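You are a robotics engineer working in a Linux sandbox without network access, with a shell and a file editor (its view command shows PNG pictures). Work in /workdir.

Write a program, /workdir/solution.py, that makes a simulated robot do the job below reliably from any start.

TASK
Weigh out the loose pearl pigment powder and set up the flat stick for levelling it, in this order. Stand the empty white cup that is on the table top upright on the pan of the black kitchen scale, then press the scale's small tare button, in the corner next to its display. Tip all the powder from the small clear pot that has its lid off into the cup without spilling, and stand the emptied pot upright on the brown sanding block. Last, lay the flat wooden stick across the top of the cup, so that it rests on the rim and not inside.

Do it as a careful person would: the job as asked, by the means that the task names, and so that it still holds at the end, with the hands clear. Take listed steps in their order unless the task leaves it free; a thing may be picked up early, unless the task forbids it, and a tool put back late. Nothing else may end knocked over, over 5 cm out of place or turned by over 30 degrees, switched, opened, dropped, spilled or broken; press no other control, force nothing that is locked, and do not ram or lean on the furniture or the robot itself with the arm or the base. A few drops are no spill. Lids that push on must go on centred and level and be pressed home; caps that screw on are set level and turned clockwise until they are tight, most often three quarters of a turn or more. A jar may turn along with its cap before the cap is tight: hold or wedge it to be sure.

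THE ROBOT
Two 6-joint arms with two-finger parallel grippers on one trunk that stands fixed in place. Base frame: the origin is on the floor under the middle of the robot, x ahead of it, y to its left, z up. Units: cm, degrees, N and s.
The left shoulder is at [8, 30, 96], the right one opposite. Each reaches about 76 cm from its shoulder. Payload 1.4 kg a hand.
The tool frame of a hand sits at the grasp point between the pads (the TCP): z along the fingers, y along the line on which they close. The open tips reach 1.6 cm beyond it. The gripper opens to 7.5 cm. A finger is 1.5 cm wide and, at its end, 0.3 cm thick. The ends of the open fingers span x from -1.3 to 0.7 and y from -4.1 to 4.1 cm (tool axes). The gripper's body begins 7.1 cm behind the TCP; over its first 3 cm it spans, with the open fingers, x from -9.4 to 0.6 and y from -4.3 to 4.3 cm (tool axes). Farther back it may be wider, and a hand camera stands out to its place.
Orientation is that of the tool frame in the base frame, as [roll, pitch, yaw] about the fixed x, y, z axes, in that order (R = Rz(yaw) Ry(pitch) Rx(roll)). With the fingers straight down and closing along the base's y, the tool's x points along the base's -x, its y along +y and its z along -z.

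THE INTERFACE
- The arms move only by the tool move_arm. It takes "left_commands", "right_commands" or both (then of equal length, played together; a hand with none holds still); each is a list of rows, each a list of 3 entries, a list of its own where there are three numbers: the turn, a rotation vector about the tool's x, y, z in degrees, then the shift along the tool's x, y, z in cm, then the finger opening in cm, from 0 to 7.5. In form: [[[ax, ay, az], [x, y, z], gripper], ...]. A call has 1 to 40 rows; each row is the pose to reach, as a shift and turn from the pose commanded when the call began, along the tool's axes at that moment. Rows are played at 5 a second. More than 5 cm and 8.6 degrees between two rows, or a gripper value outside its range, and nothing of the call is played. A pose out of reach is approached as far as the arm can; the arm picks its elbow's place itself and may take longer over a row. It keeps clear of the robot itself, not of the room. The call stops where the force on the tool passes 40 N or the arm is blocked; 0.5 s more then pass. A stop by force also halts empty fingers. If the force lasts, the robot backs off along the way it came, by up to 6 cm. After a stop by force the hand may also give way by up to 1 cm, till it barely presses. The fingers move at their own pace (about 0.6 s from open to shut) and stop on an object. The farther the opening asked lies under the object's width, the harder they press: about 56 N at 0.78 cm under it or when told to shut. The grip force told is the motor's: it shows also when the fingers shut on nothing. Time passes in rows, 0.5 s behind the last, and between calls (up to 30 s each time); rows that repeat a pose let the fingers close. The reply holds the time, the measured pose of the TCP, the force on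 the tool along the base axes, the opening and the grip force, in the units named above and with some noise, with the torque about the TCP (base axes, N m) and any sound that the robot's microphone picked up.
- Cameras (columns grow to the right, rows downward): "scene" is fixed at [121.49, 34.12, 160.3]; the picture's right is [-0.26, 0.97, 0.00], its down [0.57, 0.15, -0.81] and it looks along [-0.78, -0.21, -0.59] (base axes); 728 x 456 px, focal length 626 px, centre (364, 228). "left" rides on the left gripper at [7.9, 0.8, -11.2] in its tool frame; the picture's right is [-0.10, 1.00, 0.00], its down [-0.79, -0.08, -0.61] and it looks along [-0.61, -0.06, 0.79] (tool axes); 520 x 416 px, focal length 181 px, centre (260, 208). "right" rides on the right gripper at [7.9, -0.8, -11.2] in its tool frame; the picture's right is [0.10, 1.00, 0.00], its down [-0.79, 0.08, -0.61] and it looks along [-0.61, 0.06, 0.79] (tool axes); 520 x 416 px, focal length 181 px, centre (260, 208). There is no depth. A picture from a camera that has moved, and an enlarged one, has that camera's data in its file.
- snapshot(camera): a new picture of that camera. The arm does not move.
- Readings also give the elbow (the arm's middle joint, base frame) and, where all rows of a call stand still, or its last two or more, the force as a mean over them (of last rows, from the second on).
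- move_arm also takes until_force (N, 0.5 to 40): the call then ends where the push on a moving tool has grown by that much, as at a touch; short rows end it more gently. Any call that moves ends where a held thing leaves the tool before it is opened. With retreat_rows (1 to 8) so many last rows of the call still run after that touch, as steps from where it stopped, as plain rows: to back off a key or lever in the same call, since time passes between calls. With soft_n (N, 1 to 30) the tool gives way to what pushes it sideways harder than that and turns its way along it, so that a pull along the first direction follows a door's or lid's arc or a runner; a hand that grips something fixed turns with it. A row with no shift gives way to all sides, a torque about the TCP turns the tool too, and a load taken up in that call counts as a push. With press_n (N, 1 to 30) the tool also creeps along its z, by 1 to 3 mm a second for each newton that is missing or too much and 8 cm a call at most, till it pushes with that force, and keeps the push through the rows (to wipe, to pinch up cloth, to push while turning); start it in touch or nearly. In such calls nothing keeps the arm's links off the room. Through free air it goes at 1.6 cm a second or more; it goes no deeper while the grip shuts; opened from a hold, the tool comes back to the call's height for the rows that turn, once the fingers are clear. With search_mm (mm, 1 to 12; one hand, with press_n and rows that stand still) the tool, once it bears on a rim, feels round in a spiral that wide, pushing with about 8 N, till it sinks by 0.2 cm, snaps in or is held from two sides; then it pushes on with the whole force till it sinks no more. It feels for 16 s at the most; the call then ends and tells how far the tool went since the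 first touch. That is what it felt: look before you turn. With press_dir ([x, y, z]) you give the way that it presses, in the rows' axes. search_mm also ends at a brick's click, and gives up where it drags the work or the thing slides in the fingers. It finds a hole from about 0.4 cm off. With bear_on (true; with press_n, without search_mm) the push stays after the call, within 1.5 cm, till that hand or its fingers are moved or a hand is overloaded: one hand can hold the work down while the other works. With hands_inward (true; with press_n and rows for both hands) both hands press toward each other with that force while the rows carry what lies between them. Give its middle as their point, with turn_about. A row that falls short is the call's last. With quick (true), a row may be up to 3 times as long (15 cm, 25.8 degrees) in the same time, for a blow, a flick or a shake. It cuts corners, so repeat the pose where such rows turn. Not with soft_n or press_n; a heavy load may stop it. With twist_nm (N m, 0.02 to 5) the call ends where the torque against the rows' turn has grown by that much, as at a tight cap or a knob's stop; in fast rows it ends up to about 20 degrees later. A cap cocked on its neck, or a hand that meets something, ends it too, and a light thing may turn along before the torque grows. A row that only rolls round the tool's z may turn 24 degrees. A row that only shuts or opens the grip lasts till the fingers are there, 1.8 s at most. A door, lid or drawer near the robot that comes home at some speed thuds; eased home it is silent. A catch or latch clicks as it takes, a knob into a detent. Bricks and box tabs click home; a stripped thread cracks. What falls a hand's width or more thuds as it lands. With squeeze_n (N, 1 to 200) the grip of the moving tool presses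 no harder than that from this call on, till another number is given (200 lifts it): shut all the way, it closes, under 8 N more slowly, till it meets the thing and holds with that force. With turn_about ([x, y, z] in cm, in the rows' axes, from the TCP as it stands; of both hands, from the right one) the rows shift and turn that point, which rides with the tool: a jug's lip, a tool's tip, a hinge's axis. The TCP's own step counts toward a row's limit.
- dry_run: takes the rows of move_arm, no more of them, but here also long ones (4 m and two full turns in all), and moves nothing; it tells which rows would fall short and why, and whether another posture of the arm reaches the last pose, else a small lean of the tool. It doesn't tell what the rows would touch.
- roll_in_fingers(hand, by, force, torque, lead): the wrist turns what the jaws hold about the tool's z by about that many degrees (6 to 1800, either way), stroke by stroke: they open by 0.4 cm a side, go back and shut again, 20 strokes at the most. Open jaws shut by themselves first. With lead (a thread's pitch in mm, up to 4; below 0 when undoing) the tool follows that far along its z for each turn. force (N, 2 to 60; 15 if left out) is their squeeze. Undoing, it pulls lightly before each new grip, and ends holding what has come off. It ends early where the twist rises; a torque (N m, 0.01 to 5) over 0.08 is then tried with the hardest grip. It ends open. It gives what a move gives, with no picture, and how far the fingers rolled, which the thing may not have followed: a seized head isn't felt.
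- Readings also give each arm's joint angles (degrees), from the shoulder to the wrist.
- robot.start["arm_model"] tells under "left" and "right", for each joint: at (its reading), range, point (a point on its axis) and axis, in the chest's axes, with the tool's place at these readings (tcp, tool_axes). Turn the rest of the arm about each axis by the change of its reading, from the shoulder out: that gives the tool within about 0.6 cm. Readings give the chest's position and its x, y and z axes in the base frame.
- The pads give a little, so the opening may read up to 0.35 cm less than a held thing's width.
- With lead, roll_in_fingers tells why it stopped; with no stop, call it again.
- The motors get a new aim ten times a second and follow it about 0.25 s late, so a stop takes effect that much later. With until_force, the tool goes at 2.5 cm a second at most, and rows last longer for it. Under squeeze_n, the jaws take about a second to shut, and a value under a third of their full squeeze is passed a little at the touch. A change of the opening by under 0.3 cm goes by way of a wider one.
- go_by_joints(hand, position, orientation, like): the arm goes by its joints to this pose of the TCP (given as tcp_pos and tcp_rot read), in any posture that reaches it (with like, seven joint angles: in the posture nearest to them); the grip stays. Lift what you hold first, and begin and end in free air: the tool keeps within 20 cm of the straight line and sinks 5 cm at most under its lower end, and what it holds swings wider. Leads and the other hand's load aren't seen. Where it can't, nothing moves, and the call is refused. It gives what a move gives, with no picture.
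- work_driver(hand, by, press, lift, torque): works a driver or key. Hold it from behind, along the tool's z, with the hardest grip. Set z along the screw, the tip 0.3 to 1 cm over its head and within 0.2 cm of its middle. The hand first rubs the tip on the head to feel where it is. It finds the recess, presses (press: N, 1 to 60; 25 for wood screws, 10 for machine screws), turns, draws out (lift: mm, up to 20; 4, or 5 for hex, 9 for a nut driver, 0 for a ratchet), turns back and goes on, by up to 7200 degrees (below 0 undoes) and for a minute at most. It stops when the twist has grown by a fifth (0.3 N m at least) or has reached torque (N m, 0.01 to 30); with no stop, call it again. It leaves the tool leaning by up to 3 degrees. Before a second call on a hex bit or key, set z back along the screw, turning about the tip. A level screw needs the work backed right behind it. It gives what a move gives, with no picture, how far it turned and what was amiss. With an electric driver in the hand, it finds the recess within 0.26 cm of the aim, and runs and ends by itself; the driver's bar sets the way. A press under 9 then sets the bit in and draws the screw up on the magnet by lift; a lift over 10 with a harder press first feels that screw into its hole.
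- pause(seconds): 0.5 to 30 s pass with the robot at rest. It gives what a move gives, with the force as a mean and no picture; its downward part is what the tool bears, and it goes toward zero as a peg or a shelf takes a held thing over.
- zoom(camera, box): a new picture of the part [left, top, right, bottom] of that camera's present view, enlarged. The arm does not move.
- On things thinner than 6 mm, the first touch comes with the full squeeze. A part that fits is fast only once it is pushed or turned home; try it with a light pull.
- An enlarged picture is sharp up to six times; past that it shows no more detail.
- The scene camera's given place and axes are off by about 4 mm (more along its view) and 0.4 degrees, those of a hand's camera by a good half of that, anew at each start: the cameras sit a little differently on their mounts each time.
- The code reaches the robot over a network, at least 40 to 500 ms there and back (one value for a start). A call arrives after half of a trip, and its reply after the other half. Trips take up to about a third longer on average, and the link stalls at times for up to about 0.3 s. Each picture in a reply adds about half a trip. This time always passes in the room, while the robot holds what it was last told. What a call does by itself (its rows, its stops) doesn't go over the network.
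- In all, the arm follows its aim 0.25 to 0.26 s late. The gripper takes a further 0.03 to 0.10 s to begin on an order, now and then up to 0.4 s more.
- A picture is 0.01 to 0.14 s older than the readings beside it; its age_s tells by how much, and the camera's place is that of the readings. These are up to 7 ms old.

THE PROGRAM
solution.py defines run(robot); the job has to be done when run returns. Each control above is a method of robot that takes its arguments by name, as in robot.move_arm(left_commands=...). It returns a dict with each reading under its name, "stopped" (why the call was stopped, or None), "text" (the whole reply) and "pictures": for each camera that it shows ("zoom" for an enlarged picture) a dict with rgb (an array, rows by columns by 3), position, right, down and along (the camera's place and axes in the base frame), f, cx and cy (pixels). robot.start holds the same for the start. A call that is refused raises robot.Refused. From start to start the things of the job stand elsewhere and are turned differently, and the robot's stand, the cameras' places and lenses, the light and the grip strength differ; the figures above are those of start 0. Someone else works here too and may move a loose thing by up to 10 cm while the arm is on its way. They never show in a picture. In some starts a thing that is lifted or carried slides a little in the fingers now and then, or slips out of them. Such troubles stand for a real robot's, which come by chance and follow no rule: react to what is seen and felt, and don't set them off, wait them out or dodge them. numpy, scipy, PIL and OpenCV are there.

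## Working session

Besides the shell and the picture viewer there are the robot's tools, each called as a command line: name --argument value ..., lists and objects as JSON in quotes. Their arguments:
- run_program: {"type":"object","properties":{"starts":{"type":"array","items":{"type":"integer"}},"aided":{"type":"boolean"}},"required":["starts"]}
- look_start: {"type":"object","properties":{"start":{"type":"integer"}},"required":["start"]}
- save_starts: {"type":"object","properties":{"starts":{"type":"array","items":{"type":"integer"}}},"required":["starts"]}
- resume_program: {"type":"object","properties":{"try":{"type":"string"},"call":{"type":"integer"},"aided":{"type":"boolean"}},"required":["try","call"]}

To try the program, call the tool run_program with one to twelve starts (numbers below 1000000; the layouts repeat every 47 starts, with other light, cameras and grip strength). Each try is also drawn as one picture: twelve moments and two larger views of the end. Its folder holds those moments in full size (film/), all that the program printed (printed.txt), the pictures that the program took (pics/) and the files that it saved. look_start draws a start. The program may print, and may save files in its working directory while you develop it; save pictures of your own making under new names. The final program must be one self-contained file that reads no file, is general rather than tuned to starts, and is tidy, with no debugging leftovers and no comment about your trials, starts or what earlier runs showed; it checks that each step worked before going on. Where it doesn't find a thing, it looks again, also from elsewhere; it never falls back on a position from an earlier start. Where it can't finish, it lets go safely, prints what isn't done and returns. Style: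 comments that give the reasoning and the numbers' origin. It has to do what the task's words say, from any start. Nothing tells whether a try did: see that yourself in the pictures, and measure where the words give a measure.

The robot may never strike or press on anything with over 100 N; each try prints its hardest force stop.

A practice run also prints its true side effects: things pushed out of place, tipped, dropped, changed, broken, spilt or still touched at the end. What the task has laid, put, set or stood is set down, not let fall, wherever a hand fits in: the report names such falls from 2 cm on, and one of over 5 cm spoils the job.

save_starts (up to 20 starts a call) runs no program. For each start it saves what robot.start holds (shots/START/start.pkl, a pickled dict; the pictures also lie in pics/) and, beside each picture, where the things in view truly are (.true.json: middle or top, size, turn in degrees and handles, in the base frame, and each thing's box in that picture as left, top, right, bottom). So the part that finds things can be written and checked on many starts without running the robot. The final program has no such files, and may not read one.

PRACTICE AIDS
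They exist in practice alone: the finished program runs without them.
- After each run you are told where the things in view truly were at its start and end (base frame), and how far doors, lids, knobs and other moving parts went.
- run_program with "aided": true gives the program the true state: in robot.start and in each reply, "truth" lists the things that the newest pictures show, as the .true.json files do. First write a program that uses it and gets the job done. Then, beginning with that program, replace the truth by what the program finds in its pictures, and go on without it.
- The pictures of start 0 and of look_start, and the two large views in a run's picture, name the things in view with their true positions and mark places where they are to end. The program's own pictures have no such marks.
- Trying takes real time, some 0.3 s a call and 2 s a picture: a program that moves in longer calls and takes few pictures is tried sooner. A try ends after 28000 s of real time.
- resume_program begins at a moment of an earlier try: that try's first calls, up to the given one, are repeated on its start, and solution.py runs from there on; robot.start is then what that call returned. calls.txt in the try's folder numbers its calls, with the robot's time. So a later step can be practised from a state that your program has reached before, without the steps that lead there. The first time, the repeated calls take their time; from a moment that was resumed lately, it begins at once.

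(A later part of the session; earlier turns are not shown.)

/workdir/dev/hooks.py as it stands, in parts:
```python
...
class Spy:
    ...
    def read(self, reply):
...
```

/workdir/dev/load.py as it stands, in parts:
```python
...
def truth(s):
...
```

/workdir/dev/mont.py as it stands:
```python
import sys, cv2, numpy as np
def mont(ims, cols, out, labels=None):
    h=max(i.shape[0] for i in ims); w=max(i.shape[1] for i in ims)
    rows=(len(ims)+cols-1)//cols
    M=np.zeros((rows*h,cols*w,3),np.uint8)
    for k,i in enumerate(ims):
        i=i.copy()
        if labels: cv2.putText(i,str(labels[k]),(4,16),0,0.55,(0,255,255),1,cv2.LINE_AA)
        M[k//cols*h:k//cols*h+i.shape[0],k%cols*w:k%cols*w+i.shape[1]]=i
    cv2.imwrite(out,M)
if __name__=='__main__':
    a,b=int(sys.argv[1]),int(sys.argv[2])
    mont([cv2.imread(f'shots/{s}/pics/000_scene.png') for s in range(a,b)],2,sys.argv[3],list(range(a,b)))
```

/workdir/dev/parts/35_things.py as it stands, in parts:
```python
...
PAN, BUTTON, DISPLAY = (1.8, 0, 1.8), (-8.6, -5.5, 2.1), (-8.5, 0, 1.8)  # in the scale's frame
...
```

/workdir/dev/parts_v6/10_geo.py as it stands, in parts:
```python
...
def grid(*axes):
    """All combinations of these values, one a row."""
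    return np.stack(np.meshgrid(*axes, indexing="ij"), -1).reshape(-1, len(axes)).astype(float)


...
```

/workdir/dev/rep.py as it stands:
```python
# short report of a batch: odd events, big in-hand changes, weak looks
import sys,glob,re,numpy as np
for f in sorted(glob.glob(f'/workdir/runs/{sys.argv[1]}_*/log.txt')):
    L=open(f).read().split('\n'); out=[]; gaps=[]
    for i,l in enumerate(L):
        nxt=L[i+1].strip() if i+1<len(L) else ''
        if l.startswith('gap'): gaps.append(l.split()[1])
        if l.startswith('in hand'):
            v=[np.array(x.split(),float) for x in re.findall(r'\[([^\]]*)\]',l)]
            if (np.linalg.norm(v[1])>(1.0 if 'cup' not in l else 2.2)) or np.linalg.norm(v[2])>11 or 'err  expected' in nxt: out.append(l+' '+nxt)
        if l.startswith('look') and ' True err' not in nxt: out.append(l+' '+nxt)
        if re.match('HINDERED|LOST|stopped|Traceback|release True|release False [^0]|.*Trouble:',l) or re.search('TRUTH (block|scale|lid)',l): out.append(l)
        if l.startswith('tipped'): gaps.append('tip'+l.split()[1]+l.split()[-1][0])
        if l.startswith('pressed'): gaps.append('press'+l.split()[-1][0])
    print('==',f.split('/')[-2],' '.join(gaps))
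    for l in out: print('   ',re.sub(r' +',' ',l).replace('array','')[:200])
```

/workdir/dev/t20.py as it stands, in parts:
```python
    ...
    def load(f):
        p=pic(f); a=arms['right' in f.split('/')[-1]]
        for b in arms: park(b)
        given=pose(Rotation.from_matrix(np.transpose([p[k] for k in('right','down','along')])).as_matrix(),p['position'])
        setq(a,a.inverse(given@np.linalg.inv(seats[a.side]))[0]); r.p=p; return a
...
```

run_program --starts '[141,143,144,145,146,147,148,149]'

```text
start 141: the program ran to its end; ended at 451 s after 166 calls; force stops 0; side effects: none; picture: runs/034_start141/film.png
truly, at the start (base frame, cm): mixing cup middle [69.5, 27.2, 94.7], turned -133.0 degrees; kitchen scale pan top [52.8, 17.6, 91.8], turned -90.0 degrees; kitchen scale tare button middle [42.4, 12.1, 91.9], slid to -0.0 (shut 0.0, open 0.2); pearl pigment pot middle [53.1, 0.3, 104.0], turned 154.0 degrees; sanding block middle [51.2, -24.1, 91.5], turned -1.0 degrees; stir stick middle [48.0, 42.6, 101.9], turned -105.0 degrees; gloss paint tin middle [48.0, 42.6, 95.9], turned -90.0 degrees; kitchen scale middle [51.0, 17.6, 90.9], turned -90.0 degrees; lid middle [42.0, 0.6, 90.5], turned -90.0 degrees; mixing drawer middle [56.5, -51.8, 76.5], slid to 0.0 (shut 0.0, open 38.0); gloss paint tin middle [55.0, 0.6, 95.9], turned -90.0 degrees; glove drawer middle [56.4, -0.5, 76.5], slid to 0.0 (shut 0.0, open 38.0); clamp drawer middle [56.5, 60.2, 76.5], slid to 0.0 (shut 0.0, open 38.0)
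truly, at the end (base frame, cm): mixing cup middle [53.0, 17.3, 96.5], turned -128.0 degrees; kitchen scale pan top [52.8, 17.6, 91.8], turned -90.0 degrees; kitchen scale tare button middle [42.4, 12.1, 91.9], slid to -0.0 (shut 0.0, open 0.2); pearl pigment pot middle [51.3, -24.2, 95.2], turned 77.0 degrees; sanding block middle [51.2, -24.1, 91.5], turned -1.0 degrees; stir stick middle [53.8, 16.4, 101.4], turned -105.0 degrees; gloss paint tin middle [48.0, 42.6, 95.9], turned -90.0 degrees
truly, parts that move: kitchen scale tare button slides from 0 (shut) to 2 (open) mm: -0 at the start, -0 to 0.6 on the way, -0 at the end; mixing drawer slides from 0 (shut) to 380 (open) mm: 0 at the start, 0 to 0 on the way, 0 at the end; glove drawer slides from 0 (shut) to 380 (open) mm: 0 at the start, 0 to 0 on the way, 0 at the end; clamp drawer slides from 0 (shut) to 380 (open) mm: 0 at the start, 0 to 0 on the way, 0 at the end
Done: the powder is in the tared cup, the pot is on the block and the stick lies across the rim.

start 143: the program ran to its end; ended at 375 s after 165 calls; force stops 0; side effects: none; picture: runs/034_start143/film.png
truly, at the start (base frame, cm): mixing cup middle [61.0, 22.5, 94.7], turned -90.0 degrees; kitchen scale pan top [52.8, 6.5, 91.8], turned -90.0 degrees; kitchen scale tare button middle [42.4, 1.0, 91.9], slid to -0.0 (shut 0.0, open 0.2); pearl pigment pot middle [54.5, -13.1, 104.0], turned 1.0 degrees; sanding block middle [47.5, -36.0, 91.5], turned -104.0 degrees; stir stick middle [48.0, 31.5, 101.9], turned -105.0 degrees; gloss paint tin middle [48.0, 31.5, 95.9], turned -90.0 degrees; lid middle [42.0, -10.5, 90.5], turned -90.0 degrees; kitchen scale middle [51.0, 6.5, 90.9], turned -90.0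 degrees; gloss paint tin middle [55.0, -10.5, 95.9], turned -90.0 degrees; glove drawer middle [56.4, -10.5, 76.5], slid to 0.0 (shut 0.0, open 38.0); clamp drawer middle [56.5, 50.2, 76.5], slid to 0.0 (shut 0.0, open 38.0); mixing drawer middle [56.5, -61.8, 76.5], slid to 0.0 (shut 0.0, open 38.0)
truly, at the end (base frame, cm): mixing cup middle [53.0, 6.4, 96.5], turned -111.0 degrees; kitchen scale pan top [52.8, 6.5, 91.8], turned -90.0 degrees; kitchen scale tare button middle [42.4, 1.0, 91.9], slid to -0.0 (shut 0.0, open 0.2); pearl pigment pot middle [47.5, -36.6, 95.2], turned 46.0 degrees; sanding block middle [47.5, -36.0, 91.5], turned -104.0 degrees; stir stick middle [53.1, 6.3, 101.4], turned -105.0 degrees; gloss paint tin middle [48.0, 31.5, 95.9], turned -90.0 degrees
truly, parts that move: kitchen scale tare button slides from 0 (shut) to 2 (open) mm: -0 at the start, -0 to 2 on the way, -0 at the end; glove drawer slides from 0 (shut) to 380 (open) mm: 0 at the start, 0 to 0 on the way, 0 at the end; clamp drawer slides from 0 (shut) to 380 (open) mm: 0 at the start, 0 to 0 on the way, 0 at the end; mixing drawer slides from 0 (shut) to 380 (open) mm: 0 at the start, 0 to 0 on the way, 0 at the end
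Done: the powder is in the tared cup, the pot is on the block and the stick lies across the rim.

start 144: the program ran to its end; ended at 435 s after 170 calls; force stops 0; side effects: none; picture: runs/034_start144/film.png
truly, at the start (base frame, cm): mixing cup middle [66.0, 25.6, 94.7], turned -90.0 degrees; kitchen scale pan top [57.8, 9.6, 91.8], turned -90.0 degrees; kitchen scale tare button middle [47.4, 4.1, 91.9], slid to -0.0 (shut 0.0, open 0.2); pearl pigment pot middle [61.6, -8.9, 104.0], turned 94.0 degrees; sanding block middle [64.3, -29.6, 91.5], turned 176.0 degrees; stir stick middle [53.0, 34.6, 101.9], turned -105.0 degrees; gloss paint tin middle [53.0, 34.6, 95.9], turned -90.0 degrees; lid middle [47.0, -7.4, 90.5], turned -90.0 degrees; kitchen scale middle [56.0, 9.6, 90.9], turned -90.0 degrees; gloss paint tin middle [60.0, -7.4, 95.9], turned -90.0 degrees; glove drawer middle [61.4, -5.5, 76.5], slid to 0.0 (shut 0.0, open 38.0); clamp drawer middle [61.5, 55.2, 76.5], slid to 0.0 (shut 0.0, open 38.0); mixing drawer middle [61.5, -56.8, 76.5], slid to 0.0 (shut 0.0, open 38.0)
truly, at the end (base frame, cm): mixing cup middle [57.6, 9.6, 96.5], turned -108.0 degrees; kitchen scale pan top [57.8, 9.6, 91.8], turned -90.0 degrees; kitchen scale tare button middle [47.4, 4.1, 91.9], slid to -0.0 (shut 0.0, open 0.2); pearl pigment pot middle [64.4, -29.7, 95.2], turned 108.0 degrees; sanding block middle [64.3, -29.6, 91.5], turned 176.0 degrees; stir stick middle [57.4, 9.7, 101.4], turned -105.0 degrees
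truly, parts that move: kitchen scale tare button slides from 0 (shut) to 2 (open) mm: -0 at the start, -0 to 2 on the way, -0 at the end; glove drawer slides from 0 (shut) to 380 (open) mm: 0 at the start, 0 to 0 on the way, 0 at the end; clamp drawer slides from 0 (shut) to 380 (open) mm: 0 at the start, 0 to 0 on the way, 0 at the end; mixing drawer slides from 0 (shut) to 380 (open) mm: 0 at the start, 0 to 0 on the way, 0 at the end
Done: the powder is in the tared cup, the pot is on the block and the stick lies across the rim.

start 145: the program ran to its end; ended at 389 s after 170 calls; force stops 0; side effects: none; picture: runs/034_start145/film.png
truly, at the start (base frame, cm): mixing cup middle [71.6, 20.4, 94.7], turned -98.0 degrees; kitchen scale pan top [57.8, 5.2, 91.8], turned -90.0 degrees; kitchen scale tare button middle [47.4, -0.3, 91.9], slid to -0.0 (shut 0.0, open 0.2); pearl pigment pot middle [60.0, -11.8, 104.0], turned -90.0 degrees; sanding block middle [56.4, -24.9, 91.5], turned -17.0 degrees; stir stick middle [53.0, 30.2, 101.9], turned -105.0 degrees; gloss paint tin middle [53.0, 30.2, 95.9], turned -90.0 degrees; lid middle [47.0, -11.8, 90.5], turned -90.0 degrees; gloss paint tin middle [60.0, -11.8, 95.9], turned -90.0 degrees; kitchen scale middle [56.0, 5.2, 90.9], turned -90.0 degrees; glove drawer middle [61.4, -5.5, 76.5], slid to 0.0 (shut 0.0, open 38.0); clamp drawer middle [61.5, 55.2, 76.5], slid to 0.0 (shut 0.0, open 38.0); mixing drawer middle [61.5, -56.8, 76.5], slid to 0.0 (shut 0.0, open 38.0)
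truly, at the end (base frame, cm): mixing cup middle [57.7, 4.9, 96.5], turned -93.0 degrees; kitchen scale pan top [57.8, 5.2, 91.8], turned -90.0 degrees; kitchen scale tare button middle [47.4, -0.3, 91.9], slid to -0.0 (shut 0.0, open 0.2); pearl pigment pot middle [56.1, -24.9, 95.2], turned -96.0 degrees; sanding block middle [56.4, -24.9, 91.5], turned -17.0 degrees; stir stick middle [57.8, 4.3, 101.4], turned -106.0 degrees
truly, parts that move: kitchen scale tare button slides from 0 (shut) to 2 (open) mm: -0 at the start, -0 to 1.2 on the way, -0 at the end; glove drawer slides from 0 (shut) to 380 (open) mm: 0 at the start, 0 to 0 on the way, 0 at the end; clamp drawer slides from 0 (shut) to 380 (open) mm: 0 at the start, 0 to 0 on the way, 0 at the end; mixing drawer slides from 0 (shut) to 380 (open) mm: 0 at the start, 0 to 0 on the way, 0 at the end
Done: the powder is in the tared cup, the pot is on the block and the stick lies across the rim.

start 146: the program ran to its end; ended at 441 s after 172 calls; force stops 0; side effects: none; picture: runs/034_start146/film.png
truly, at the start (base frame, cm): mixing cup middle [66.0, 25.5, 94.7], turned -90.0 degrees; kitchen scale pan top [57.8, 9.5, 91.8], turned -90.0 degrees; kitchen scale tare button middle [47.4, 4.0, 91.9], slid to -0.0 (shut 0.0, open 0.2); pearl pigment pot middle [61.3, -6.4, 104.0], turned -88.0 degrees; sanding block middle [49.1, -25.5, 91.5], turned -168.0 degrees; stir stick middle [53.0, 34.5, 101.9], turned -105.0 degrees; gloss paint tin middle [53.0, 34.5, 95.9], turned -90.0 degrees; lid middle [47.0, -7.5, 90.5], turned -90.0 degrees; kitchen scale middle [56.0, 9.5, 90.9], turned -90.0 degrees; gloss paint tin middle [60.0, -7.5, 95.9], turned -90.0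 degrees; glove drawer middle [61.4, -5.5, 76.5], slid to 0.0 (shut 0.0, open 38.0); clamp drawer middle [61.5, 55.2, 76.5], slid to 0.0 (shut 0.0, open 38.0); mixing drawer middle [61.5, -56.8, 76.5], slid to 0.0 (shut 0.0, open 38.0)
truly, at the end (base frame, cm): mixing cup middle [57.8, 9.4, 96.5], turned -99.0 degrees; kitchen scale pan top [57.8, 9.5, 91.8], turned -90.0 degrees; kitchen scale tare button middle [47.4, 4.0, 91.9], slid to -0.0 (shut 0.0, open 0.2); pearl pigment pot middle [49.2, -25.6, 95.2], turned -80.0 degrees; sanding block middle [49.1, -25.5, 91.5], turned -168.0 degrees; stir stick middle [57.4, 9.4, 101.4], turned -105.0 degrees
truly, parts that move: kitchen scale tare button slides from 0 (shut) to 2 (open) mm: -0 at the start, -0 to 0.8 on the way, -0 at the end; glove drawer slides from 0 (shut) to 380 (open) mm: 0 at the start, 0 to 0 on the way, 0 at the end; clamp drawer slides from 0 (shut) to 380 (open) mm: 0 at the start, 0 to 0 on the way, 0 at the end; mixing drawer slides from 0 (shut) to 380 (open) mm: 0 at the start, 0 to 0 on the way, 0 at the end
Done: the powder is in the tared cup, the pot is on the block and the stick lies across the rim.

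start 147: the program ran to its end; ended at 407 s after 169 calls; force stops 0; side effects: none; picture: runs/034_start147/film.png
truly, at the start (base frame, cm): mixing cup middle [69.5, 15.6, 94.7], turned -66.0 degrees; kitchen scale pan top [52.8, 11.9, 91.8], turned -90.0 degrees; kitchen scale tare button middle [42.4, 6.4, 91.9], slid to -0.0 (shut 0.0, open 0.2); pearl pigment pot middle [55.1, -3.4, 104.0], turned 2.0 degrees; sanding block middle [54.0, -25.9, 91.5], turned -96.0 degrees; stir stick middle [48.0, 36.9, 101.9], turned -105.0 degrees; gloss paint tin middle [48.0, 36.9, 95.9], turned -90.0 degrees; kitchen scale middle [51.0, 11.9, 90.9], turned -90.0 degrees; lid middle [42.0, -5.1, 90.5], turned -90.0 degrees; glove drawer middle [56.4, -10.5, 76.5], slid to 0.0 (shut 0.0, open 38.0); gloss paint tin middle [55.0, -5.1, 95.9], turned -90.0 degrees; clamp drawer middle [56.5, 50.2, 76.5], slid to 0.0 (shut 0.0, open 38.0); mixing drawer middle [56.5, -61.8, 76.5], slid to 0.0 (shut 0.0, open 38.0)
truly, at the end (base frame, cm): mixing cup middle [52.9, 11.9, 96.5], turned -64.0 degrees; kitchen scale pan top [52.8, 11.9, 91.8], turned -90.0 degrees; kitchen scale tare button middle [42.4, 6.4, 91.9], slid to -0.0 (shut 0.0, open 0.2); pearl pigment pot middle [53.8, -25.9, 95.2], turned 21.0 degrees; sanding block middle [54.0, -25.9, 91.5], turned -96.0 degrees; stir stick middle [52.7, 12.0, 101.4], turned -104.0 degrees; gloss paint tin middle [48.0, 36.9, 95.9], turned -90.0 degrees
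truly, parts that move: kitchen scale tare button slides from 0 (shut) to 2 (open) mm: -0 at the start, -0 to 2 on the way, -0 at the end; glove drawer slides from 0 (shut) to 380 (open) mm: 0 at the start, 0 to 0 on the way, 0 at the end; clamp drawer slides from 0 (shut) to 380 (open) mm: 0 at the start, 0 to 0 on the way, 0 at the end; mixing drawer slides from 0 (shut) to 380 (open) mm: 0 at the start, 0 to 0 on the way, 0 at the end
Done: the powder is in the tared cup, the pot is on the block and the stick lies across the rim.

start 148: the program ran to its end; ended at 435 s after 162 calls; force stops 0; side effects: none; picture: runs/034_start148/film.png
truly, at the start (base frame, cm): mixing cup middle [67.8, 21.2, 94.7], turned 80.0 degrees; kitchen scale pan top [52.8, 3.1, 91.8], turned -90.0 degrees; kitchen scale tare button middle [42.4, -2.4, 91.9], slid to -0.0 (shut 0.0, open 0.2); pearl pigment pot middle [53.4, -13.5, 104.0], turned -21.0 degrees; sanding block middle [50.7, -31.5, 91.5], turned 148.0 degrees; stir stick middle [48.0, 28.1, 101.9], turned -105.0 degrees; gloss paint tin middle [48.0, 28.1, 95.9], turned -90.0 degrees; lid middle [42.0, -13.9, 90.5], turned -90.0 degrees; gloss paint tin middle [55.0, -13.9, 95.9], turned -90.0 degrees; kitchen scale middle [51.0, 3.1, 90.9], turned -90.0 degrees; mixing drawer middle [56.5, -41.8, 76.5], slid to 0.0 (shut 0.0, open 38.0); glove drawer middle [56.4, 9.5, 76.5], slid to 0.0 (shut 0.0, open 38.0)
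truly, at the end (base frame, cm): mixing cup middle [52.8, 3.0, 96.5], turned 75.0 degrees; kitchen scale pan top [52.8, 3.1, 91.8], turned -90.0 degrees; kitchen scale tare button middle [42.4, -2.4, 91.9], slid to -0.0 (shut 0.0, open 0.2); pearl pigment pot middle [50.4, -31.5, 95.2], turned -81.0 degrees; sanding block middle [50.7, -31.5, 91.5], turned 148.0 degrees; stir stick middle [52.9, 2.6, 101.4], turned -105.0 degrees
truly, parts that move: kitchen scale tare button slides from 0 (shut) to 2 (open) mm: -0 at the start, -0 to 0.1 on the way, -0 at the end; mixing drawer slides from 0 (shut) to 380 (open) mm: 0 at the start, 0 to 0 on the way, 0 at the end; glove drawer slides from 0 (shut) to 380 (open) mm: 0 at the start, 0 to 0 on the way, 0 at the end; heat gun fan turns from 0 (shut) to 360 (open) degrees: 0 at the start, 0 to 0 on the way, 0 at the end
Done: the powder is in the tared cup, the pot is on the block and the stick lies across the rim.

start 149: the program ran to its end; ended at 371 s after 159 calls; force stops 0; side effects: none; picture: runs/034_start149/film.png
truly, at the start (base frame, cm): mixing cup middle [66.0, 39.0, 94.7], turned -90.0 degrees; kitchen scale pan top [57.8, 23.0, 91.8], turned -90.0 degrees; kitchen scale tare button middle [47.4, 17.5, 91.9], slid to -0.0 (shut 0.0, open 0.2); pearl pigment pot middle [59.4, 7.1, 104.0], turned 136.0 degrees; sanding block middle [67.4, -11.0, 91.5], turned -64.0 degrees; stir stick middle [53.0, 48.0, 101.9], turned -105.0 degrees; kitchen scale middle [56.0, 23.0, 90.9], turned -90.0 degrees; lid middle [47.0, 6.0, 90.5], turned -90.0 degrees; gloss paint tin middle [53.0, 48.0, 95.9], turned -90.0 degrees; gloss paint tin middle [60.0, 6.0, 95.9], turned -90.0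 degrees; mixing drawer middle [61.5, -51.8, 76.5], slid to 0.0 (shut 0.0, open 38.0); glove drawer middle [61.4, -0.5, 76.5], slid to 0.0 (shut 0.0, open 38.0); clamp drawer middle [61.5, 60.2, 76.5], slid to 0.0 (shut 0.0, open 38.0)
truly, at the end (base frame, cm): mixing cup middle [57.8, 23.0, 96.5], turned -89.0 degrees; kitchen scale pan top [57.8, 23.0, 91.8], turned -90.0 degrees; kitchen scale tare button middle [47.4, 17.5, 91.9], slid to -0.0 (shut 0.0, open 0.2); pearl pigment pot middle [67.6, -11.2, 95.2], turned 131.0 degrees; sanding block middle [67.4, -11.0, 91.5], turned -64.0 degrees; stir stick middle [58.0, 22.3, 101.4], turned -105.0 degrees
truly, parts that move: kitchen scale tare button slides from 0 (shut) to 2 (open) mm: -0 at the start, -0 to 1.3 on the way, -0 at the end; mixing drawer slides from 0 (shut) to 380 (open) mm: 0 at the start, 0 to 0 on the way, 0 at the end; glove drawer slides from 0 (shut) to 380 (open) mm: 0 at the start, 0 to 0 on the way, 0 at the end; clamp drawer slides from 0 (shut) to 380 (open) mm: 0 at the start, 0 to 0 on the way, 0 at the end
Done: the powder is in the tared cup, the pot is on the block and the stick lies across the rim.
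```

```bash
cd /workdir; python3 dev/rep.py 034; grep -h "pressed" runs/034*/log.txt; cat > dev/disp.py <<'EOF'
# montage of the scale's display in the last look at it, and of the end state
exec(open('/workdir/dev/load.py').read())
from PIL import Image
import re
ims=[];lab=[]
for d in sorted(glob.glob(f'/workdir/runs/{sys.argv[1]}_*')):
    s=int(d.split('start')[1]); T=truth(s%47); X=T['scale'][0]+DISPLAY; best=[]
    fs=sorted(f for f in glob.glob(d+'/pics/*.png') if '/000_' not in f)
    for k,f in enumerate(fs):
        j=json.load(open(f[:-4]+'.json'))
        if 'zoom' not in f or k<len(fs)-8: continue
        A=np.array([j[k] for k in('right','down','along')]); P=(X+grid([-3,3],[-5,5],[0])-j['position'])@A.T; px=P[:,:2]/P[:,2:]*j['f']+(j['cx'],j['cy'])
        im=cv2.imread(f)
        if (px>0).all() and (px<im.shape[1::-1]).all(): best.append((j['f'],k,im,px))
    _,_,im,px=max(best,key=lambda b:b[:2])
    H=cv2.getPerspectiveTransform(np.float32(px),np.float32([[200,120],[0,120],[200,0],[0,0]]))
    ims.append(cv2.warpPerspective(im,H,(200,120))); lab.append(str(s))
mont(ims,4,'/workdir/dev/m0.png',lab)
EOF
python3 dev/disp.py 034
```

```text
== 034_start141 0.6 pressT 5.27 tip170T 5.39 0.16
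    in hand cup [69.11 26.67 91.41] [ 0.03 -0.37 -0.12] [-1.64 0.2 -0.05] 0.33 #18 call 66 t=191 err expected err
    in hand cup [53.36 17.35 95.8 ] [0.28 0.04 0.35] [ 0.36 -0.69 -0. ] 0.39 #20 call 69 t=200 err expected err
    in hand pot [ 53.69 0.09 103.65] [-0.05 -0.28 0.01] [ 0.81 0.51 -0. ] 0.24 #26 call 95 t=257 err expected err
    in hand pot [ 51.02 15.44 105.23] [ 0.12 -0.04 -0.09] [-0.58 0.64 -0. ] 0.31 #28 call 98 t=264 err expected err
    in hand pot [ 50.97 15.38 102.95] [-0.11 0.07 0.09] [-0.75 0.56 0.01] 0.28 #29 call 104 t=290 err expected err
    in hand pot [ 55.24 0.61 105.71] [0.07 0.02 0.08] [-0.22 -0.32 0. ] 0.27 #30 call 107 t=296 err expected err
    in hand pot [ 55.15 0.65 104.68] [-0.13 0.07 0.01] [ 0.55 0.14 -0. ] 0.29 #34 call 127 t=348 err expected err
    in hand pot [ 52.3 -24.37 105.33] [ 0.29 -0.07 -0.13] [-0.87 -0.2 -0.01] 0.34 #36 call 130 t=356 err expected err
    in hand stick [ 47.89 43.25 104.67] [0.52 0.53 0.03] [ 0.75 -0.41 -0.27] 0.52 #40 call 150 t=410 err expected err
    in hand stick [ 53.58 17.31 105. ] [ 0.17 0.23 -0.01] [0.75 0.15 0.71] 0.57 #42 call 153 t=417 err expected err
== 034_start143 0.31 pressT 5.12 tip170T 5.36 0.1
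    in hand cup [60.75 22.28 93.13] [-0.26 -0.05 0.48] [ 1.28 -3.37 -0.03] 0.33 #19 call 59 t=158 err expected err
    in hand cup [52.48 6.35 95.08] [ 0.2 0.22 -0.06] [ 0.6 -0.45 -0. ] 0.37 #21 call 62 t=164 err expected err
    in hand pot [ 54.42 -13.17 103.52] [ 0. -0. 0.26] [-1.11 2.02 -0.02] 0.28 #27 call 91 t=214 err expected err
    in hand pot [ 50.93 4.37 105.81] [ 0.39 0.15 -0.17] [-0.2 2.8 -0. ] 0.08 #29 call 94 t=220 err expected err
    in hand pot [ 49.61 4.74 102.65] [-0.19 -0.1 -0.13] [-2.58 -2.09 -0.04] 0.05 #30 call 100 t=244 err expected err
    in hand pot [ 54.62 -10.85 105.62] [ 0.03 -0.17 -0.01] [-0.51 -0.83 0.01] 0.14 #31 call 103 t=249 err expected err
    in hand pot [ 55.17 -10.81 104.55] [-0.01 -0.17 -0.03] [ 0.18 -0.06 -0. ] 0.33 #35 call 126 t=294 err expected err
    in hand pot [ 47.19 -36.17 105.79] [0.1 0.18 0. ] [ 0.52 -0.61 0. ] 0.34 #37 call 129 t=301 err expected err
    in hand stick [ 47.47 31.54 104.3 ] [-0.08 0.11 -0.09] [ 0.7 -1.38 -1.69] 0.54 #41 call 149 t=342 err expected err
    in hand stick [ 52.79 6.16 105.49] [ 0.02 -0.08 -0.14] [ 0.53 -1.9 -0.56] 0.57 #43 call 152 t=347 err expected err
== 034_start144 0.57 pressT 5.11 tip170T 5.31 0.13
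    in hand cup [65.6 25.26 92.41] [ 0.25 -0.24 0. ] [ 1.25 -2.45 -0.01] 0.36 #19 call 60 t=170 err expected err
    in hand cup [57.71 9.16 94.97] [ 0.32 -0.28 -0. ] [-2.83 -1.43 -0.02] 0.46 #21 call 63 t=176 err expected err
    in hand pot [ 61.29 -9.06 102.84] [ 0. -0.16 -0. ] [-0.09 1.05 0. ] 0.29 #27 call 92 t=235 err expected err
    in hand pot [ 57.56 13. 105.59] [-0.1 0.03 -0.09] [0.64 0.2 0. ] 0.38 #29 call 95 t=241 err expected err
    in hand pot [ 57.69 12.59 101.65] [-0. 0.01 -0.94] [ 1. -1.14 0.03] 0.39 #30 call 103 t=280 err expected err
    in hand pot [ 59.69 -7.47 105.78] [ 0.05 0.04 -0.02] [-2.73 -0.7 0.04] 0.3 #31 call 106 t=286 err expected err
    in hand pot [ 59.64 -7.53 104.86] [ 0.03 -0.2 0.09] [-0.04 -0.54 0. ] 0.41 #35 call 129 t=340 err expected err
    in hand pot [ 63.39 -29.34 105.16] [-0.41 0.32 -0.24] [-0.46 2.02 -0.02] 0.37 #37 call 132 t=348 err expected err
    in hand stick [ 52.89 34.5 104.36] [-0.08 -0.06 -0.02] [-0.37 -0.41 0.21] 0.54 #41 call 154 t=401 err expected err
    in hand stick [ 57.9 9.36 105.4 ] [ 0.2 -0.01 -0.12] [-0.31 -1.21 0.57] 0.54 #43 call 157 t=407 err expected err
== 034_start145 0.47 pressT 5.26 tip170T 5.46 0.15
    in hand cup [71.49 21.49 92.65] [ 0.43 0.28 -0.14] [ 0.96 0.54 -0.01] 0.28 #19 call 65 t=162 err expected err
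    in hand cup [57.22 5.6 94.86] [0.2 0.3 0.11] [ 1.07 -2.16 0.04] 0.36 #21 call 68 t=168 err expected err
    in hand pot [ 59.74 -11.57 103.06] [-0.03 -0.08 0.04] [ 0. 0.9 -0. ] 0.27 #27 call 96 t=222 err expected err
    in hand pot [ 55.58 2.9 105.3 ] [-0.16 0. -0.09] [1.66 0.34 0.01] 0.25 #29 call 99 t=227 err expected err
    in hand pot [ 55.26 2.82 102.74] [0.12 0.07 0.15] [-1.63 -0.69 -0.02] 0.34 #30 call 106 t=256 err expected err
    in hand pot [ 59.63 -11.58 106. ] [ 0.08 -0.13 -0.02] [ 0.14 0.06 -0. ] 0.28 #31 call 109 t=260 err expected err
    in hand pot [ 59.62 -11.41 104.39] [ 0.03 0.24 -0.11] [ 0.44 -0.51 -0. ] 0.3 #35 call 129 t=305 err expected err
    in hand pot [ 56.89 -25.31 105.15] [ 0.14 -0.12 -0. ] [0.63 0.59 0.01] 0.36 #37 call 132 t=310 err expected err
    in hand stick [ 52.39 31.1 104.49] [ 0.05 0.17 -0.12] [ 0.64 -0.54 -0.82] 0.56 #41 call 154 t=357 err expected err
    in hand stick [ 57.24 5.24 105.29] [-0.05 0.15 0.02] [0.12 0.01 0.36] 0.59 #43 call 157 t=362 err expected err
== 034_start146 0.47 pressT 5.32 tip170T 5.2 0.15
    in hand cup [64.85 25.46 91.17] [-0.02 -0.27 0.02] [ 0.77 -0.85 0.03] 0.4 #19 call 61 t=176 err expected err
    in hand cup [57.81 9.37 96.55] [ 0.33 0.04 -0.12] [-0.71 -1.13 0. ] 0.4 #21 call 64 t=182 err expected err
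    in hand pot [ 61.15 -6.46 103.39] [ 0.04 -0.09 -0.08] [ 1.48 -0.81 0.02] 0.57 #27 call 96 t=246 err expected err
    in hand pot [ 57.18 12.73 105.33] [-0.19 0.04 -0.24] [-0.46 0.51 -0. ] 0.47 #29 call 99 t=252 err expected err
    in hand pot [ 58.15 12.67 102.66] [-0.01 -0.02 0.04] [-0.28 0.83 -0.01] 0.53 #30 call 107 t=289 err expected err
    in hand pot [ 59.57 -7.49 105.58] [ 0.07 0.13 -0.17] [ 1.31 0.95 -0.01] 0.52 #31 call 110 t=295 err expected err
    in hand pot [ 59.57 -7.82 104.7 ] [-0.03 0.17 0.05] [ 0.35 0.88 -0. ] 0.39 #35 call 133 t=349 err expected err
    in hand pot [ 48.26 -25.09 104.99] [-0.2 0.11 -0.16] [-0.25 1.25 -0.01] 0.39 #37 call 136 t=356 err expected err
    in hand stick [ 53.07 34.61 104.33] [ 0.19 -0.29 -0.04] [-0.73 -0.64 0.15] 0.54 #41 call 156 t=405 err expected err
    in hand stick [ 57.8 9.09 105.44] [ 0.03 -0.06 -0.04] [-0.03 -0.96 0.78] 0.64 #43 call 159 t=412 err expected err
== 034_start147 0.49 pressT 5.27 tip170T 5.2 0.15
    in hand cup [68.85 15.56 92.53] [-0.02 -0.21 -0.05] [ 0.68 0.92 -0. ] 0.35 #18 call 63 t=170 err expected err
    in hand cup [52.64 11.97 95.49] [ 0.21 0.17 -0.11] [ 0.49 -0.05 0. ] 0.4 #20 call 66 t=177 err expected err
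    in hand pot [ 55.33 -3.6 103.74] [ 0.13 -0.17 0.13] [1.55 0.62 0.03] 0.34 #26 call 94 t=232 err expected err
    in hand pot [ 52.67 15.27 105.53] [ 0.02 0.04 -0.2 ] [ 0.69 -0.64 -0. ] 0.26 #28 call 97 t=237 err expected err
    in hand pot [ 52.8 14.9 102.62] [-0.12 -0.01 -0.11] [-0.49 -0.05 -0. ] 0.32 #29 call 103 t=262 err expected err
    in hand pot [ 54.63 -5.07 105.85] [0.08 0.07 0.12] [-0.01 0.51 0. ] 0.27 #30 call 106 t=268 err expected err
    in hand pot [ 54.52 -5.27 104.39] [ 0. -0.15 0.07] [ 1.29 -0.39 0. ] 0.28 #34 call 127 t=318 err expected err
    in hand pot [ 54.77 -25.94 105.69] [ 0.27 -0.11 -0.07] [-0.58 0.72 -0. ] 0.36 #36 call 130 t=324 err expected err
    in hand stick [ 47.67 36.97 104.37] [ 0.07 0.09 -0.04] [ 0.61 -0.86 -1.06] 0.49 #40 call 153 t=375 err expected err
    in hand stick [ 53.59 11.82 105.35] [ 0.13 -0.05 -0.05] [ 0.08 -0.57 -0.11] 0.59 #42 call 156 t=381 err expected err
== 034_start148 0.49 pressT 5.3 tip170T 5.38 0.16
    in hand cup [67.58 21.54 93.5 ] [-0.02 0.16 -0.04] [ 0.53 -1.45 -0.03] 0.29 #19 call 60 t=180 err expected err
    in hand cup [52.4 3.19 94.81] [ 0.18 -0.07 -0.15] [-0.16 -0.93 0.01] 0.37 #21 call 63 t=187 err expected err
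    in hand pot [ 53.27 -13.05 103.35] [-0.01 0.05 -0.05] [2.53 1.19 0.02] 0.29 #27 call 90 t=249 err expected err
    in hand pot [ 52.45 6.41 105.25] [-0.03 0.08 -0.07] [1.19 0.53 0.02] 0.28 #29 call 93 t=255 err expected err
    in hand pot [ 49.59 1.24 103.68] [ 0.07 -0.1 0.06] [-3.34 -0.5 0.02] 0.41 #30 call 99 t=282 err expected err
    in hand pot [ 54.81 -13.82 106.08] [ 0.04 -0.05 0.19] [-1.3 0. 0.01] 0.35 #31 call 102 t=287 err expected err
    in hand pot [ 54.82 -13.77 104.52] [0.06 0.02 0.03] [-0.16 -0.76 0. ] 0.31 #35 call 123 t=340 err expected err
    in hand pot [ 50.55 -31.64 105.44] [ 0.16 -0.05 -0.04] [-0.66 0.66 -0.01] 0.44 #37 call 126 t=347 err expected err
    in hand stick [ 47.29 28.77 104.37] [ 0.23 0.2 -0.15] [ 0.73 -0.29 -0.78] 0.57 #41 call 146 t=396 err expected err
    in hand stick [ 52.42 3.36 105.22] [ 0.16 0.03 -0.13] [ 0.27 -0.21 0.28] 0.58 #43 call 149 t=403 err expected err
== 034_start149 0.67 pressT 5.17 tip170T 5.13 0.16
    in hand cup [66.19 38.6 93.11] [-0.19 -0.4 -0.15] [ 0.24 -0.44 -0. ] 0.31 #19 call 59 t=154 err expected err
    in hand cup [58.07 22.76 94.91] [ 0.1 -0.18 0.3 ] [-1.18 -0.44 -0.01] 0.36 #21 call 62 t=160 err expected err
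    in hand pot [ 59.54 7.22 103.75] [-0.07 0. -0.11] [2.43 1.65 0.04] 0.35 #27 call 88 t=207 err expected err
    in hand pot [ 56.49 20.47 105.57] [-0.09 -0.02 0.11] [-0.45 -1.35 -0.01] 0.21 #29 call 91 t=211 err expected err
    in hand pot [ 55.96 20.75 102.62] [ 0. 0.02 -0.14] [-1.61 2.67 0. ] 0.31 #30 call 97 t=236 err expected err
    in hand pot [ 59.96 6.36 105.74] [-0.11 -0.1 -0. ] [ 0.34 0.88 -0.01] 0.31 #31 call 100 t=240 err expected err
    in hand pot [ 60.04 5.93 103.95] [-0.06 -0.07 -0.06] [-0.65 -0.06 -0.01] 0.36 #35 call 120 t=287 err expected err
    in hand pot [ 67.38 -11.47 104.95] [-0.15 -0.05 -0.26] [1.44 1.03 0.01] 0.34 #37 call 123 t=292 err expected err
    in hand stick [ 53.1 48.7 104.46] [ 0.42 0.29 -0.03] [ 0.9 -1.04 -0.87] 0.59 #41 call 143 t=338 err expected err
    in hand stick [ 58.18 23.33 105.43] [0.06 0.07 0.02] [-0.18 -0.2 0.54] 0.55 #43 call 146 t=344 err expected err
pressed [ 0.02 -0.02 -0.03] True
pressed [-0.12  0.05 -0.02] True
pressed [-0.1  -0.05 -0.18] True
pressed [ 0.12 -0.03  0.01] True
pressed [ 0.02 -0.08 -0.12] True
pressed [ 0.2  -0.03  0.02] True
pressed [ 0.09 -0.11  0.09] True
pressed [-0.05 -0.03  0.02] True
```

View /workdir/dev/m0.png

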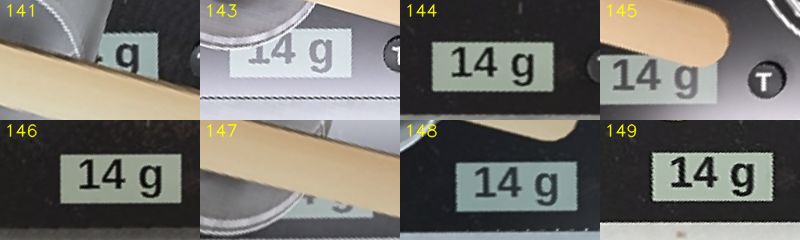

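```bash
cd /workdir && cat dev/final.sh && sh dev/final.sh && wc solution.py && sed -n 1,420p solution.py
```

```text
cd /workdir; cat dev/parts/*.py | grep -v '^ *note(' > solution.py; python3 -c "import ast;ast.parse(open('solution.py').read())"; wc -l solution.py; awk 'length>120{print FILENAME": "FNR": "length}' solution.py; python3 -m pyflakes solution.py 2>/dev/null
1788 solution.py
```

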